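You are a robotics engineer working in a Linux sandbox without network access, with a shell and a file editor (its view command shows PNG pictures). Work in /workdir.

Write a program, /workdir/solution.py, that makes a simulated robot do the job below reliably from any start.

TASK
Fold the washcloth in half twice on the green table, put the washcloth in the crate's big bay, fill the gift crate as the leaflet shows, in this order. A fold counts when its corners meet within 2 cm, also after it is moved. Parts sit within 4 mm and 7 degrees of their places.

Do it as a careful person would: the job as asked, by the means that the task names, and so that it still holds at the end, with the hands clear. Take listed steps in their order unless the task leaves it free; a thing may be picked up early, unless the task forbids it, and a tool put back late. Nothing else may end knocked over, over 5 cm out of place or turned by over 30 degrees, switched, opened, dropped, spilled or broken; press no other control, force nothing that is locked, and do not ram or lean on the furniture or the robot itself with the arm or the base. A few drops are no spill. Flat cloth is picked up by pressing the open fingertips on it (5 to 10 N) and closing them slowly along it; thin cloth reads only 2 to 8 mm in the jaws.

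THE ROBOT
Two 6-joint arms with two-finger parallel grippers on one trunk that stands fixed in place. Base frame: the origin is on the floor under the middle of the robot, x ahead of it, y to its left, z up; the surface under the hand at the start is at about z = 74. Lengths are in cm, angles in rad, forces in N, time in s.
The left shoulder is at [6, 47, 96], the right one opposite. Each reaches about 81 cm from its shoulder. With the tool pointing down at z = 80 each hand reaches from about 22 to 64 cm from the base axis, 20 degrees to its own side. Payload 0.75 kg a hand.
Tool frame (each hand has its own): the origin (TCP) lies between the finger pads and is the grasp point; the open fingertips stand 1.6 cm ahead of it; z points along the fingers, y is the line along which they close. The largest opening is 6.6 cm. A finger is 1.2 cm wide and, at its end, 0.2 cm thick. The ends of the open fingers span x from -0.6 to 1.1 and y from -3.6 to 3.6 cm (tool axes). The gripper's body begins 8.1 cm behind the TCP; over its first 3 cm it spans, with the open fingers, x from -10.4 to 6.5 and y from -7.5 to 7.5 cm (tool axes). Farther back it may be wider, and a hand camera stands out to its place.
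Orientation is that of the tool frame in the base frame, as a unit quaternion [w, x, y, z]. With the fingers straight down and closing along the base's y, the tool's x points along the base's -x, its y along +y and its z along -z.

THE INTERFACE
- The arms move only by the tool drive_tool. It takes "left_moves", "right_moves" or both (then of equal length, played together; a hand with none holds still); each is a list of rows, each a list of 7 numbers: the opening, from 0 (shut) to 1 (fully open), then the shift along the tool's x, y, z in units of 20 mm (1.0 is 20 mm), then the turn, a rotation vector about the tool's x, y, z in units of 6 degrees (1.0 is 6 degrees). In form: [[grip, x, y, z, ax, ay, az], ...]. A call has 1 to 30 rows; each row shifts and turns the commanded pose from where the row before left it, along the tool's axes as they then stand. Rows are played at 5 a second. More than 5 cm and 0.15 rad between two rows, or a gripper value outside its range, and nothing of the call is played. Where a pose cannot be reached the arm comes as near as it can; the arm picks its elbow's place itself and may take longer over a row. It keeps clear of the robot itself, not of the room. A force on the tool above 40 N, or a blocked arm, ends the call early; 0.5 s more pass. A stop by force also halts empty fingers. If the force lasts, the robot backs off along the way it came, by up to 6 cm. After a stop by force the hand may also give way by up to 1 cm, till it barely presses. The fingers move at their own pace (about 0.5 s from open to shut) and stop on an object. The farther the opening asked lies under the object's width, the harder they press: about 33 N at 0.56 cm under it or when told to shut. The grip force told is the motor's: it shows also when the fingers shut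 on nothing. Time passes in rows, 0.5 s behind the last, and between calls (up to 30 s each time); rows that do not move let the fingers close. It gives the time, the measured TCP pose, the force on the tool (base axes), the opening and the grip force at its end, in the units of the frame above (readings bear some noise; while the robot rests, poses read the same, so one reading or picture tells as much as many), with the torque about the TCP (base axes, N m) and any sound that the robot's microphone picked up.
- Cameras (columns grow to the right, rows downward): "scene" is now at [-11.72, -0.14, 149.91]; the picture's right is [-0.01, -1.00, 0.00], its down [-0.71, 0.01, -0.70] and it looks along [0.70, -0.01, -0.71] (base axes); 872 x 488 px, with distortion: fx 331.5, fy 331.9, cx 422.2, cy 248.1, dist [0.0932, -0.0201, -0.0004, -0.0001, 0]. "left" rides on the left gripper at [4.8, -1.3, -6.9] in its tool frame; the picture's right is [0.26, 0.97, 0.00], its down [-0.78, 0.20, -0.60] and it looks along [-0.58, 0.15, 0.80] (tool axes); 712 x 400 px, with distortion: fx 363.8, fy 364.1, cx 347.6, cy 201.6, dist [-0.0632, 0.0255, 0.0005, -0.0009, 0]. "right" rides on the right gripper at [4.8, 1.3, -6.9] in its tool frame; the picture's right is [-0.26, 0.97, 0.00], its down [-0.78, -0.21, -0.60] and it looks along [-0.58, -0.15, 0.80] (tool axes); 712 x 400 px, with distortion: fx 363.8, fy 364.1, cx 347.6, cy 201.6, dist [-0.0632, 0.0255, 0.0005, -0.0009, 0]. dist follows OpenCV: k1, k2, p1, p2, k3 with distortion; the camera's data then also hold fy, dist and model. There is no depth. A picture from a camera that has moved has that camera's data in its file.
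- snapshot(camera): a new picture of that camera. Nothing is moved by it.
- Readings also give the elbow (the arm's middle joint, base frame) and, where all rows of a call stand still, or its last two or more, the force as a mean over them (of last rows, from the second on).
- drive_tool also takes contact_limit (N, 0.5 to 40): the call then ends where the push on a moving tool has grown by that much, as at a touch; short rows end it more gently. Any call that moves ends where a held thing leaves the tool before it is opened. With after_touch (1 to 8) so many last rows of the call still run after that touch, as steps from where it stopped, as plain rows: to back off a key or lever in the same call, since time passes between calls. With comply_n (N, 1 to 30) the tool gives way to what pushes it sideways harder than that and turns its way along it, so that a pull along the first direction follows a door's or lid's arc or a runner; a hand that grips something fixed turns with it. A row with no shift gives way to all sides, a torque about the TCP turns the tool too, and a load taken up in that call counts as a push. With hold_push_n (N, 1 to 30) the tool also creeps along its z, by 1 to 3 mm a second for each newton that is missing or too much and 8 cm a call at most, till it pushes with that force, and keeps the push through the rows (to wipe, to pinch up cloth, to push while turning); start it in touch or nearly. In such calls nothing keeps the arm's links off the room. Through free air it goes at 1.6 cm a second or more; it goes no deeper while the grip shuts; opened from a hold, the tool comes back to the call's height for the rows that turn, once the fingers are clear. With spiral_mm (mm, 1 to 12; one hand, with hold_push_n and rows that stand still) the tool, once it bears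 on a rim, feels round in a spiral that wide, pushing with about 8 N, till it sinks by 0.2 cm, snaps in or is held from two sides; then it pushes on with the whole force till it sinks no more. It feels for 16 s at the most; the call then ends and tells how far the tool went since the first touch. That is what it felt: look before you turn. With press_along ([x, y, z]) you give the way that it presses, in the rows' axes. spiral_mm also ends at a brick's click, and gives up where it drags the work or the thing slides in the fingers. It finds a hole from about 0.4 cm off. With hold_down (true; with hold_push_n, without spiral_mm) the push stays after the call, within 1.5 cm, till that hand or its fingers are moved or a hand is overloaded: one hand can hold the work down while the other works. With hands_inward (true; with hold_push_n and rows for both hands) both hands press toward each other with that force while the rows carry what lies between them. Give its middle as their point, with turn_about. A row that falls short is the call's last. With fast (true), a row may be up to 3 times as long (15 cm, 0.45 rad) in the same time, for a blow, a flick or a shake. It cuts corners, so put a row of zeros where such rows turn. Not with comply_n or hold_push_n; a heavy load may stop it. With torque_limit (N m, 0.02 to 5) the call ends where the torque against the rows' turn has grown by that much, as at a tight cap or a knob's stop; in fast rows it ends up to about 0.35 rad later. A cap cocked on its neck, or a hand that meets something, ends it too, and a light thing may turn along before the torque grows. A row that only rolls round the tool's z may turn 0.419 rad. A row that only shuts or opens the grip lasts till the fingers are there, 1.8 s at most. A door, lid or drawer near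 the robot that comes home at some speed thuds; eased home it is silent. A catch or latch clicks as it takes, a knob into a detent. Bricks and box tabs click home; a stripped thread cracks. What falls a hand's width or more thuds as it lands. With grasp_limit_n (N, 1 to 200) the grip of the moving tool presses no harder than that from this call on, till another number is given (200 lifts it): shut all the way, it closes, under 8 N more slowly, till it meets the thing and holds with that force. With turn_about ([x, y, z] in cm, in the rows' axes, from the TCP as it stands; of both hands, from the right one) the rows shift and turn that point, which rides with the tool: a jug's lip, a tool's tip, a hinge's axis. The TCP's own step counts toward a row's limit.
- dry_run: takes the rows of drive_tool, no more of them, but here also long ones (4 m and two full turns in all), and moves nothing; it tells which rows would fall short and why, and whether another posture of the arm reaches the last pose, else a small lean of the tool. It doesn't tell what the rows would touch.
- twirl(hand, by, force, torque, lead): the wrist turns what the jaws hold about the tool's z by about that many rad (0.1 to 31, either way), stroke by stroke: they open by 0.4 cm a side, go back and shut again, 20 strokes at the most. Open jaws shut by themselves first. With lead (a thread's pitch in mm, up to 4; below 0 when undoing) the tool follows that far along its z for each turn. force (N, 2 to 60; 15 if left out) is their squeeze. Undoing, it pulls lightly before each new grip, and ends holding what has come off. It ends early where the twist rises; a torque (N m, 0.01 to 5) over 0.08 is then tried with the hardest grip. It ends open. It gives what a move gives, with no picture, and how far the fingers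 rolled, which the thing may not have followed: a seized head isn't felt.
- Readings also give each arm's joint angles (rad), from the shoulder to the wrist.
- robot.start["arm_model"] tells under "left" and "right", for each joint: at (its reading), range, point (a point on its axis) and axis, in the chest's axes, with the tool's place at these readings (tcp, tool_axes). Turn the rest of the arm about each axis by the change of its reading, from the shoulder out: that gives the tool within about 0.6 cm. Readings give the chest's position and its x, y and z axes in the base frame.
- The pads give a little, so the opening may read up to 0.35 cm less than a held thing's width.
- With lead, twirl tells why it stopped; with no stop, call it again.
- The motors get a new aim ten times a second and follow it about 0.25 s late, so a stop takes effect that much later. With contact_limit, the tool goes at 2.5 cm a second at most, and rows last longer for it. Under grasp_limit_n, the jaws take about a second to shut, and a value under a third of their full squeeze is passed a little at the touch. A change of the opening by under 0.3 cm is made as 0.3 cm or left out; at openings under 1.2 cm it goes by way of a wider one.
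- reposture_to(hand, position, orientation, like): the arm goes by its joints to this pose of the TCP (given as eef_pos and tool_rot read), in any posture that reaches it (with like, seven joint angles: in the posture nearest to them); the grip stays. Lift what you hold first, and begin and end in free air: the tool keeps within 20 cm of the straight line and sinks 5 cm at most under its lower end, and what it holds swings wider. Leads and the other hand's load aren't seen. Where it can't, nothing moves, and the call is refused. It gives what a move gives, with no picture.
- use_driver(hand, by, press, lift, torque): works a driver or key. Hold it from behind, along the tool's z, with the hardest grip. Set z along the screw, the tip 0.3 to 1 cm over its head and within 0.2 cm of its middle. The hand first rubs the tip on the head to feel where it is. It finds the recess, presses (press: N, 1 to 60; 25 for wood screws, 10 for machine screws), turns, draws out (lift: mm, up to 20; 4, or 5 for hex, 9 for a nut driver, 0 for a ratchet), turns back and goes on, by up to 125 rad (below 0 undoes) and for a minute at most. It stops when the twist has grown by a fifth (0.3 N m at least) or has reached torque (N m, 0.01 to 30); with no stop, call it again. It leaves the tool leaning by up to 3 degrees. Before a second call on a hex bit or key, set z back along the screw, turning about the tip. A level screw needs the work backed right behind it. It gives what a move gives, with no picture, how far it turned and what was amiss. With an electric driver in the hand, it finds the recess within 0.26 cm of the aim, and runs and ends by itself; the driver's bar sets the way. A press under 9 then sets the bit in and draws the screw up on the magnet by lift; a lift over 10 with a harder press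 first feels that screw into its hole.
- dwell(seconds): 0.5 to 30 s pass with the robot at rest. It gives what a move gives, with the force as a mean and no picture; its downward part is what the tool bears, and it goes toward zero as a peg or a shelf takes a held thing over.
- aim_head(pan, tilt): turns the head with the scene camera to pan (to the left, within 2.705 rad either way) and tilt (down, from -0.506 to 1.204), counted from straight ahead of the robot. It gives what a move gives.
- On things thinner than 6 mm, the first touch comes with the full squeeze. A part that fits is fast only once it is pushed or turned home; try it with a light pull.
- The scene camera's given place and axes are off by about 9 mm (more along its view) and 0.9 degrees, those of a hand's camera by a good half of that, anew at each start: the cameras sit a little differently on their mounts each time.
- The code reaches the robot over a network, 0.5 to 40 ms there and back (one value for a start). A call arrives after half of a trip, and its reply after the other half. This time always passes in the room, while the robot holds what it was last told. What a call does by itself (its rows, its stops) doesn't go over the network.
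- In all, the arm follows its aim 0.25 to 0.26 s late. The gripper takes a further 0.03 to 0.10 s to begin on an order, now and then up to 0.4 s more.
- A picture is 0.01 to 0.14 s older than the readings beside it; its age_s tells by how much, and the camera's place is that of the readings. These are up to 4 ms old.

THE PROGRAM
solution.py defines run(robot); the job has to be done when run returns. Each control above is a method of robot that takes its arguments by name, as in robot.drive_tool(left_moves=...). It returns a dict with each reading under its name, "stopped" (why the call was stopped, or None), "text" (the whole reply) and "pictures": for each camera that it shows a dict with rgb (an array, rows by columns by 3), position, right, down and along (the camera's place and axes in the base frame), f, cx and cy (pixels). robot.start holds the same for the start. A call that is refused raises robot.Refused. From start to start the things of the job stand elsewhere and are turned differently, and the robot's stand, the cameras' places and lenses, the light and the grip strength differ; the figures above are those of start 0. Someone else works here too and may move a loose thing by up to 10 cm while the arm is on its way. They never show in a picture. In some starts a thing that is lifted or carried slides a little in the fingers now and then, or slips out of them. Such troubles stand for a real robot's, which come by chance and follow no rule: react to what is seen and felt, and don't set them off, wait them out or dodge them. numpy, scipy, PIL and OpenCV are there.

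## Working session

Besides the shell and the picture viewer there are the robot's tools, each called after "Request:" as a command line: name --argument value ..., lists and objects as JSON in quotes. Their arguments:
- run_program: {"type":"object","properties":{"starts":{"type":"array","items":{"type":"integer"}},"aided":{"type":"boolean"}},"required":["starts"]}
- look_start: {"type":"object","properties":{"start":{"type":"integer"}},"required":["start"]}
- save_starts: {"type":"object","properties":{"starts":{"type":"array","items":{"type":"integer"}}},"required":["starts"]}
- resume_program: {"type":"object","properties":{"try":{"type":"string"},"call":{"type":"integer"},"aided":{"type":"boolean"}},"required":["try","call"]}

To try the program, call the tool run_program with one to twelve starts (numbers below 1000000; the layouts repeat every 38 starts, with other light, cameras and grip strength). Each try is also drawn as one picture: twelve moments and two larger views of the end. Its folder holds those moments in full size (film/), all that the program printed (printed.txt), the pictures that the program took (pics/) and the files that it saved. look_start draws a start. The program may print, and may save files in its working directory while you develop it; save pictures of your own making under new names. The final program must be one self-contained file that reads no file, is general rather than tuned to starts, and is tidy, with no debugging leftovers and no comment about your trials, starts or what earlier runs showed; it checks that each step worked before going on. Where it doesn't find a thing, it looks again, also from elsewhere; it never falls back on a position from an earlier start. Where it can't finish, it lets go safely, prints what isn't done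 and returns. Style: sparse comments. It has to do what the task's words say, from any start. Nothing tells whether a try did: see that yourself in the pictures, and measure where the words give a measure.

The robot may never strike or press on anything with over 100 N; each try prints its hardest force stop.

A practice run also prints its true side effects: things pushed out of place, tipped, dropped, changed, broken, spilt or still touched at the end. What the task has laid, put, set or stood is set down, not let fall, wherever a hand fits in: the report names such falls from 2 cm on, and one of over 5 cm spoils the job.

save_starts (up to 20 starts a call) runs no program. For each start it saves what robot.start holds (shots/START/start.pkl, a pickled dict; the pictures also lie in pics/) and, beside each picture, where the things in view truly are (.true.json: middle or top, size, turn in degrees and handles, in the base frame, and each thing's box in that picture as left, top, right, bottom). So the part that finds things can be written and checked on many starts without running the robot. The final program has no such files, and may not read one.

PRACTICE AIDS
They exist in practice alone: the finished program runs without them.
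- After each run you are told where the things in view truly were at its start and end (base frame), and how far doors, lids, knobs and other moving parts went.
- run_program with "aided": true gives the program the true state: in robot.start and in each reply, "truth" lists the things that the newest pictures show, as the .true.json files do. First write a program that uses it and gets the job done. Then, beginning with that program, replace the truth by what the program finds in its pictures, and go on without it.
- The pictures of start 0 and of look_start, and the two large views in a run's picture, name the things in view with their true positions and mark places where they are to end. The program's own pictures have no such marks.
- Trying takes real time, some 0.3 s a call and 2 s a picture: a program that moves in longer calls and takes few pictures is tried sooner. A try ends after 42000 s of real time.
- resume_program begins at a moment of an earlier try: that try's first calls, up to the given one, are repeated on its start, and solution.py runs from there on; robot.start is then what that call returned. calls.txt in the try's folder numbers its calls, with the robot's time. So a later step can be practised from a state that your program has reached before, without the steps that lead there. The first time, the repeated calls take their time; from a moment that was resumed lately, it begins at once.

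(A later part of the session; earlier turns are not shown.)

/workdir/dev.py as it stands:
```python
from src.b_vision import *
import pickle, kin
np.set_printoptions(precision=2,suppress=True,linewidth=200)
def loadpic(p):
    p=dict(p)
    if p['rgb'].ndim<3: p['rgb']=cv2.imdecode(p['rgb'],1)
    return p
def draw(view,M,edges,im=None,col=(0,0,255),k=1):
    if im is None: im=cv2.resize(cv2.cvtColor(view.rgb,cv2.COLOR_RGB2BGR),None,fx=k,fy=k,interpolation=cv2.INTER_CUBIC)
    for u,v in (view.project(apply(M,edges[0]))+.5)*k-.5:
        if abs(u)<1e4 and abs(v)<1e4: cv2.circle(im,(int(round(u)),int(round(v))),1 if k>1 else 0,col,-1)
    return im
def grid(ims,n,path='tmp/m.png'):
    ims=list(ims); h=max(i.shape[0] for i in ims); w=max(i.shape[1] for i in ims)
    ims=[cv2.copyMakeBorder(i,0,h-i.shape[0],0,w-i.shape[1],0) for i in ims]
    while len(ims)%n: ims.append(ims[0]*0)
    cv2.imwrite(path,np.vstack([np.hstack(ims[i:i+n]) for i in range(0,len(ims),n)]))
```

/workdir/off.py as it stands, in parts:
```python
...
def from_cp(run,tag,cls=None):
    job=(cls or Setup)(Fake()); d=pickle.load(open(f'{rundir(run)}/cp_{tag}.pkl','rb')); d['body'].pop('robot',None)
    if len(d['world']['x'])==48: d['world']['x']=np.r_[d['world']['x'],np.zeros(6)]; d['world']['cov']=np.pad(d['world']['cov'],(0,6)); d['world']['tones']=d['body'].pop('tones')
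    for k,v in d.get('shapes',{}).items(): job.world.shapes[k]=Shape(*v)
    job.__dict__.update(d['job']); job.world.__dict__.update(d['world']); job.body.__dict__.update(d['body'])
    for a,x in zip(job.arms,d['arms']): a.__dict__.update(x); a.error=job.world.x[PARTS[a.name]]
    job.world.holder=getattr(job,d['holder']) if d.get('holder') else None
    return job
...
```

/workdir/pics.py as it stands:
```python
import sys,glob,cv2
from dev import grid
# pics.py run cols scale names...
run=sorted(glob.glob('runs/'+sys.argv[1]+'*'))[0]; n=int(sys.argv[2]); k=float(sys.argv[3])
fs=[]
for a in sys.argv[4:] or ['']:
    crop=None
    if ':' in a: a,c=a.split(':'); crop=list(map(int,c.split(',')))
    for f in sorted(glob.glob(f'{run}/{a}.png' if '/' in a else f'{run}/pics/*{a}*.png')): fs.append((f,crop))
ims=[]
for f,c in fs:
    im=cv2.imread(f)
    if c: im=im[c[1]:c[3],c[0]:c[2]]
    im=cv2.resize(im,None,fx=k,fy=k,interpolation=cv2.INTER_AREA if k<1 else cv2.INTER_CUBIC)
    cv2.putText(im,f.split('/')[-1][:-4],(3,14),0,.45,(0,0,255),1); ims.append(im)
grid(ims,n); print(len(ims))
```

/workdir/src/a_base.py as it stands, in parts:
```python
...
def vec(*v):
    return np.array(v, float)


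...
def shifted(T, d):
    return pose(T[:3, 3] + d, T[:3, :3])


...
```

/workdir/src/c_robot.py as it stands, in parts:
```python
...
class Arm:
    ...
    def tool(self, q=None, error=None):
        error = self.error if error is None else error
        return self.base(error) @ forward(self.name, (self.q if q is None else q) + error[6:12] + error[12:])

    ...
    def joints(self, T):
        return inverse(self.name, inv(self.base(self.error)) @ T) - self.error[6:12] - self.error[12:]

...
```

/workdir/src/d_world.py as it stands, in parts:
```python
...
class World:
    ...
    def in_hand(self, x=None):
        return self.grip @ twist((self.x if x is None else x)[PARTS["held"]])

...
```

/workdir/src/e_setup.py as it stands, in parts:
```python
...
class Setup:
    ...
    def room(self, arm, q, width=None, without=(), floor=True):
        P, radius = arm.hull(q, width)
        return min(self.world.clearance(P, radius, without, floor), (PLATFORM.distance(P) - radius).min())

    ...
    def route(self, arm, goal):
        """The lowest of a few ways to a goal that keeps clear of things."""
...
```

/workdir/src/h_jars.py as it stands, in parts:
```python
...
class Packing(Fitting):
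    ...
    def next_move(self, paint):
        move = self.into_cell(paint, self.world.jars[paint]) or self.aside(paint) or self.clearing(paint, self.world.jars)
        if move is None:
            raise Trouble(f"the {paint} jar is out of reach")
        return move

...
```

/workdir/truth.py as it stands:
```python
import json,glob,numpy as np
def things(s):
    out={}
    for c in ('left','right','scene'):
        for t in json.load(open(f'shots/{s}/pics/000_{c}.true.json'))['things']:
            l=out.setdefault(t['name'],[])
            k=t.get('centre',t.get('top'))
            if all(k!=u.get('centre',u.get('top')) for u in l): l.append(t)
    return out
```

```bash
cd /workdir; awk '$1>=211 && $1<=256' runs/037*/log.txt | grep -v -E 'jar (green|white|black)|fit \[(6|7[0-4])' | cut -c1-200; ls runs/037*/pics | grep png | tr '\n' ' '; cat runs/037*/printed.txt
```

```text
212 observe crate None 0.93 0.57 [ 0.03  0.   -0.   -0.   -0.    0.  ]
212 observe rack None 0.95 0.25 [-0.03  0.01  0.04  0.    0.    0.  ]
212 jar pink [ 74.6  -31.25  74.  ] 1.20
212 fit [ 74.61 -31.24  73.97] 0.93
212 fit [ 66.94 -40.2   74.  ] 0.88
212 fit [ 61.66 -20.06  73.97] 1.00
212 fit [ 67.04 -52.15  73.98] 0.88
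214 wide 0.02 0.09 (0.91 12.55)
214 observe held right 0.91 12.55 [-0.83 -4.06 -0.07 -0.   -0.01 -0.  ]
218 at jar None [-2.18 -0.25 -1.42  0.01 -0.05 -0.02] [-9.2 -1.5 15.5]
218 jar grip [-2.18 -0.25 -1.42  0.01 -0.05 -0.02] 6.59
221 observe crate None 0.93 0.54 [ 0.03  0.01 -0.   -0.   -0.    0.  ]
221 observe rack None 0.95 0.39 [-0.03  0.01  0.05  0.    0.    0.  ]
221 jar pink None 0.00
221 jar pink [ 79.5 -39.5  74. ] 1.20
221 fit [ 79.4  -39.67  73.98] 0.88
221 fit [ 66.95 -40.16  74.  ] 0.90
221 fit [ 61.65 -20.02  73.97] 1.00
221 fit [ 67.05 -52.09  73.98] 0.87
223 observe held right 0.83 2.06 [ 0.15 -0.05 -0.18  0.    0.02 -0.  ]
227 at jar None [ 0.08 -0.04 -0.03  0.    0.   -0.01] [-8.1 -1.1  0.1]
228 jar grip [-0.05 -0.03  0.03  0.   -0.   -0.01] 5.05
229 lifted 5.05 (true [ 29.2 -10.4   7.9] est [ 29.29 -10.37   7.92] yaw 106.00 6.70 tilt 1 0.90 crate [ 38.4 -30. ])
231 observe held right 0.81 0.30 [ 0.1   0.02  0.09  0.01 -0.01 -0.  ]
232 low None [-0.02 -0.05 -0.28  0.    0.01 -0.  ] [-2.5 -0.6  0.4]
236 down None [-0.22 -0.14 -0.41 -0.   -0.01  0.  ] [ 0.4 -0.3 -0.1] (true [ 23.8 -10.2   4.2] est [ 23.88 -10.2    4.15] yaw 106.00 7.00 tilt 1 0.60 crate [ 38.4 -30. ])
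239 observe crate None 0.93 0.50 [ 0.03  0.01 -0.01 -0.    0.    0.  ]
239 observe rack None 0.95 0.31 [-0.02  0.02  0.04  0.    0.    0.  ]
239 jar pink [ 79.4  -39.67  74.  ] 1.20
239 fit [ 79.38 -39.68  73.98] 0.90
239 fit [ 61.83 -39.94  74.01] 0.84
239 fit [ 61.64 -20.01  73.97] 1.00
239 fit [ 67.03 -52.1   73.98] 0.87
241 observe held right 0.94 0.30 [ 0.23  0.11 -0.05  0.   -0.01  0.  ]
244 at jar None [ 0.05 -0.03  0.02  0.   -0.    0.  ] [-8.5 -0.9  1.6]
245 jar grip [ 0.03  0.04  0.07 -0.   -0.   -0.  ] 5.15
246 lifted 5.15 (true [41.5 -9.6  7.7] est [41.58 -9.63  7.67] yaw 4.00 5.80 tilt 1 1.10 crate [ 38.4 -30. ])
247 STOPPED drive_tool stopped in row 6 (right hand): the arm was blocked; the commanded pose is now the measured one
247 TROUBLE the pink jar an arm was stopped on its way (stopped in row 6 (right hand): the arm was blocked; the commanded pose is now the measured one)
247 CHECKPOINT trouble7 call 247
255 DONE the pink jar 371.90
255 CHECKPOINT s7 call 255
256 observe crate None 0.93 0.43 [ 0.03  0.01 -0.01 -0.    0.    0.  ]
256 observe rack None 0.95 0.28 [-0.02  0.02  0.04  0.    0.    0.  ]
256 jar pink [ 78.5 -39.5  74. ] 1.20
256 fit [ 78.62 -39.59  73.98] 0.90
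256 fit [ 61.88 -39.99  73.97] 0.84
256 fit [ 61.63 -20.02  73.97] 1.00
256 fit [ 67.02 -52.1   73.98] 0.87
000_left.png 000_right.png 000_scene.png 006_left.png 007_right.png 008_scene.png 010_left.png 011_right.png 014_left.png 015_right.png 018_left.png 019_right.png 023_left.png 025_scene.png 026_scene.png 033_scene.png 047_scene.png 048_scene.png 051_scene.png 059_scene.png 061_scene.png 063_scene.png 067_scene.png 068_scene.png 073_scene.png 084_scene.png 085_scene.png 087_left.png 096_scene.png 097_right.png 103_scene.png 104_right.png 113_right.png 114_scene.png 116_right.png 118_left.png 126_scene.png 127_right.png 134_scene.png 135_right.png 144_right.png 145_scene.png 147_right.png 149_left.png 157_scene.png 158_right.png 166_scene.png 167_right.png 173_right.png 174_scene.png 178_scene.png 179_right.png 186_right.png 187_scene.png 189_right.png 191_scene.png 193_right.png 203_right.png 211_right.png 214_scene.png 216_right.png 224_right.png 235_right.png 237_scene.png 239_right.png 246_scene.png 248_right.png 256_right.png 265_scene.png 267_right.png 283_scene.png 285_right.png 293_right.png 304_right.png 306_scene.png 308_right.png 316_right.png 327_right.png 329_scene.png 331_right.png 339_right.png 349_right.png 351_left.png 356_scene.png 357_right.png 363_scene.png 364_right.png 370_right.png 371_scene.png 374_scene.png 375_right.png 380_right.png 381_scene.png 383_right.png TROUBLE the pink jar an arm was stopped on its way (stopped in row 6 (right hand): the arm was blocked; the commanded pose is now the measured one)
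```

View /workdir/runs/037_start1/film.png

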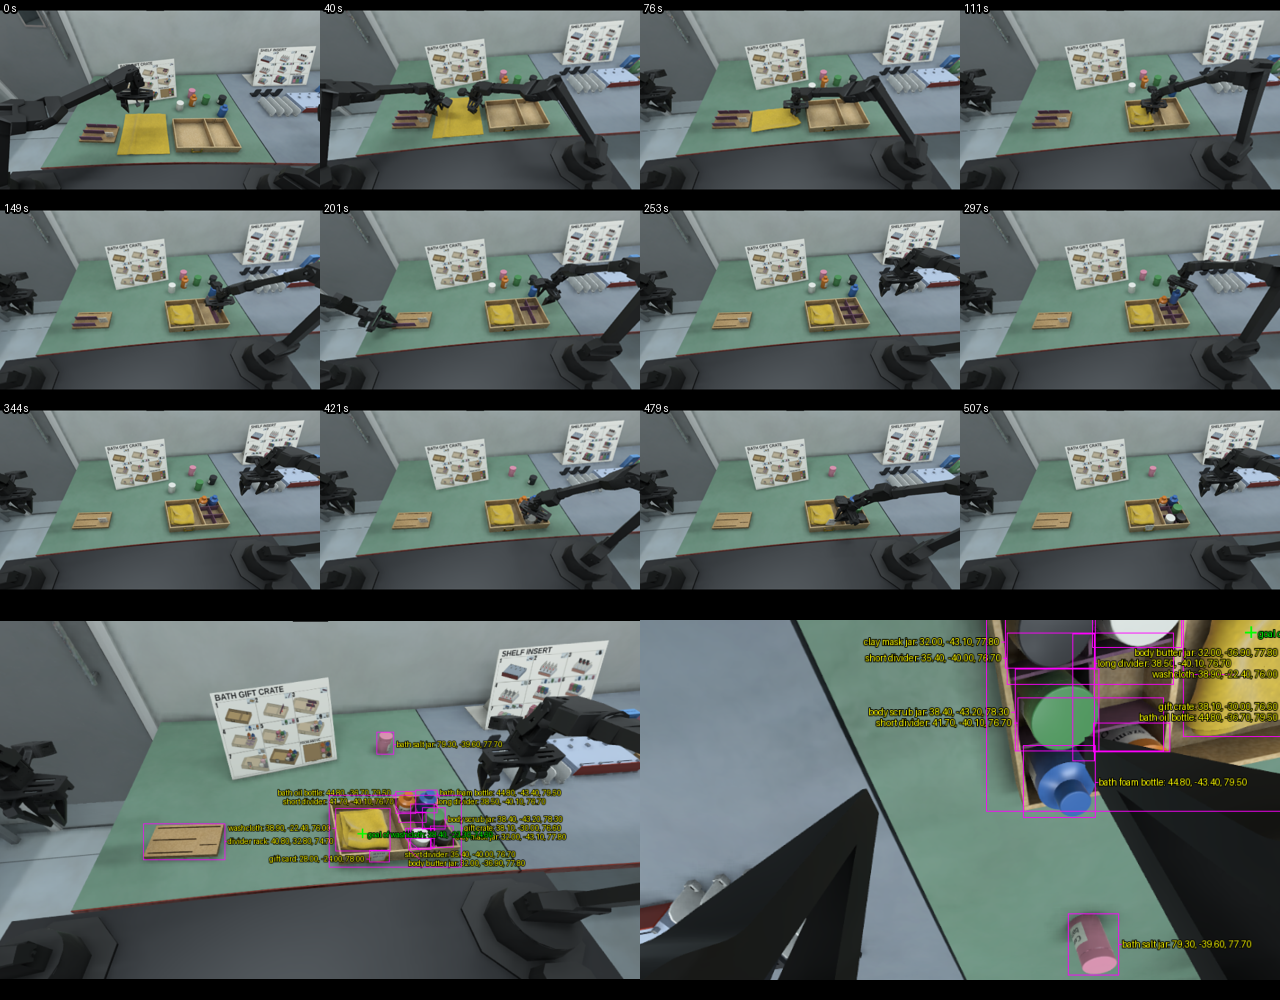

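```bash
cd /workdir; python3 pics.py 037 2 0.8 237_scene:330,130,760,380 239_right 246_scene:330,130,760,380 267_right; cat > t33.py <<'E'
from off import *
job=from_cp('037','trouble7',Job); w=job.world; arm=job.right
print('q at stop',arm.q,arm.tool()[:3,3],arm.trim,w.jars)
ld=arm.load; arm.load=np.zeros((0,3)); w.jars['pink']=vec(79.38,-39.68,74); G=w.in_hand()
p,g,f,goal=job.next_move('pink'); print(np.degrees(np.arccos(-g[2,2])),goal[:3,3])
del w.jars['pink']; arm.load=ld
arm.aim=arm.joints(shifted(f@g,5*Z)); print(arm.aim)
for q in job.route(arm,shifted(goal@g,(6.5 if goal[2,3]>74.3 else 3)*Z)): print(q,arm.tool(q)[:3,3],round(job.room(arm,q),1))
E
python3 t33.py
```

```text
4
q at stop [ 0.1   1.08  0.54  0.02  0.82 -0.04] [ 77.22 -39.36  88.21] [ 0.    0.02 -0.02  0.    0.   -0.  ] {'white': array([ 61.64, -20.01,  74.  ]), 'black': array([ 67.03, -52.1 ,  74.  ]), 'green': array([ 61.83, -39.94,  74.  ])}
48.0 [ 37.79 -36.77  74.6 ]
[ 0.09  1.08  0.67  0.02  0.55 -0.03]
[ 0.09  1.03  0.65  0.02  0.62 -0.03] [ 78.74 -39.74  89.59] 3.0
[ 0.09  0.98  0.63  0.02  0.69 -0.03] [ 78.35 -39.78  93.09] 3.0
[ 0.09  0.93  0.61  0.02  0.76 -0.03] [ 77.75 -39.84  96.56] 3.0
[ 0.09  0.88  0.59  0.02  0.82 -0.03] [ 76.93 -39.92 100.  ] 3.0
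[ 0.15  0.8   0.72 -0.06  0.86  0.13] [ 74.3  -37.38  99.66] 3.0
[ 0.21  0.72  0.85 -0.13  0.9   0.29] [ 71.32 -35.24  99.4 ] 3.0
[ 0.26  0.64  0.97 -0.21  0.93  0.44] [ 68.04 -33.52  99.21] 3.0
[ 0.32  0.56  1.1  -0.28  0.97  0.6 ] [ 64.56 -32.24  99.09] 3.0
[ 0.38  0.47  1.23 -0.36  1.01  0.76] [ 60.95 -31.42  99.04] 3.0
[ 0.43  0.39  1.36 -0.43  1.04  0.92] [ 57.27 -31.04  99.06] 3.0
[ 0.49  0.31  1.48 -0.5   1.08  1.08] [ 53.6  -31.09  99.14] 3.0
[ 0.54  0.23  1.61 -0.58  1.12  1.24] [ 50.01 -31.53  99.27] 3.0
[ 0.6   0.15  1.74 -0.65  1.15  1.4 ] [ 46.55 -32.33  99.44] 3.0
[ 0.66  0.06  1.87 -0.73  1.19  1.56] [ 43.28 -33.46  99.62] 3.0
[ 0.71 -0.02  1.99 -0.8   1.23  1.72] [ 40.24 -34.84  99.82] 3.0
[ 0.77 -0.1   2.12 -0.88  1.26  1.88] [ 37.46 -36.45 100.  ] 3.0
[ 0.77 -0.03  2.16 -0.92  1.2   1.98] [ 37.89 -36.24  97.11] 3.0
[ 0.77  0.03  2.2  -0.96  1.14  2.07] [ 38.05 -36.16  94.16] 3.0
[ 0.77  0.1   2.24 -1.    1.08  2.17] [ 37.91 -36.23  91.18] 2.1
[ 0.77  0.17  2.28 -1.04  1.02  2.27] [ 37.46 -36.45  88.18] 1.4
```

View /workdir/tmp/m.png

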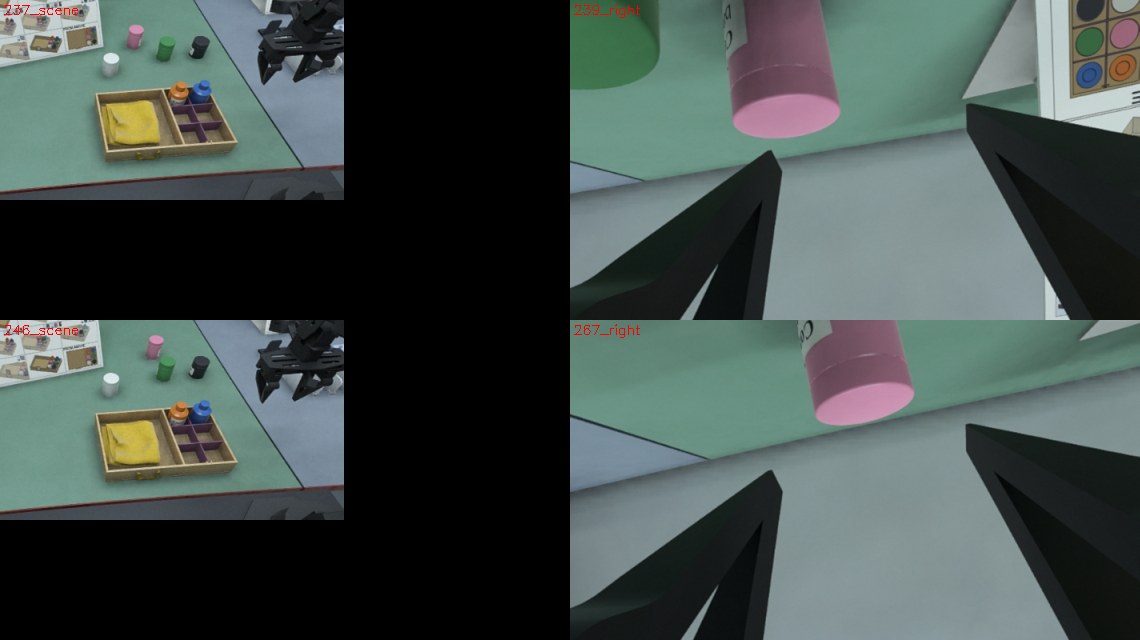

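```bash
cd /workdir && wc -l src/*.py && cat build.sh
```

```text
   70 src/a_base.py
  321 src/b_vision.py
  275 src/c_robot.py
  303 src/d_world.py
  150 src/e_setup.py
  258 src/f_cloth.py
  132 src/g_plates.py
  183 src/h_jars.py
   38 src/i_job.py
 1730 total
#!/bin/bash
# build.sh [extra files...]: concatenates src/*.py (and dev mains) into solution.py
python3 - "$@" <<'PY'
import sys,glob,re
parts=[]
for f in sorted(glob.glob('src/[a-z]_*.py'))+sys.argv[1:]:
    t=''.join(l for l in open(f) if not l.startswith('from src.'))
    parts.append(t.strip('\n'))
open('solution.py','w').write('\n\n\n'.join(parts)+'\n')
PY
python3 -m py_compile solution.py && wc -l solution.py
```

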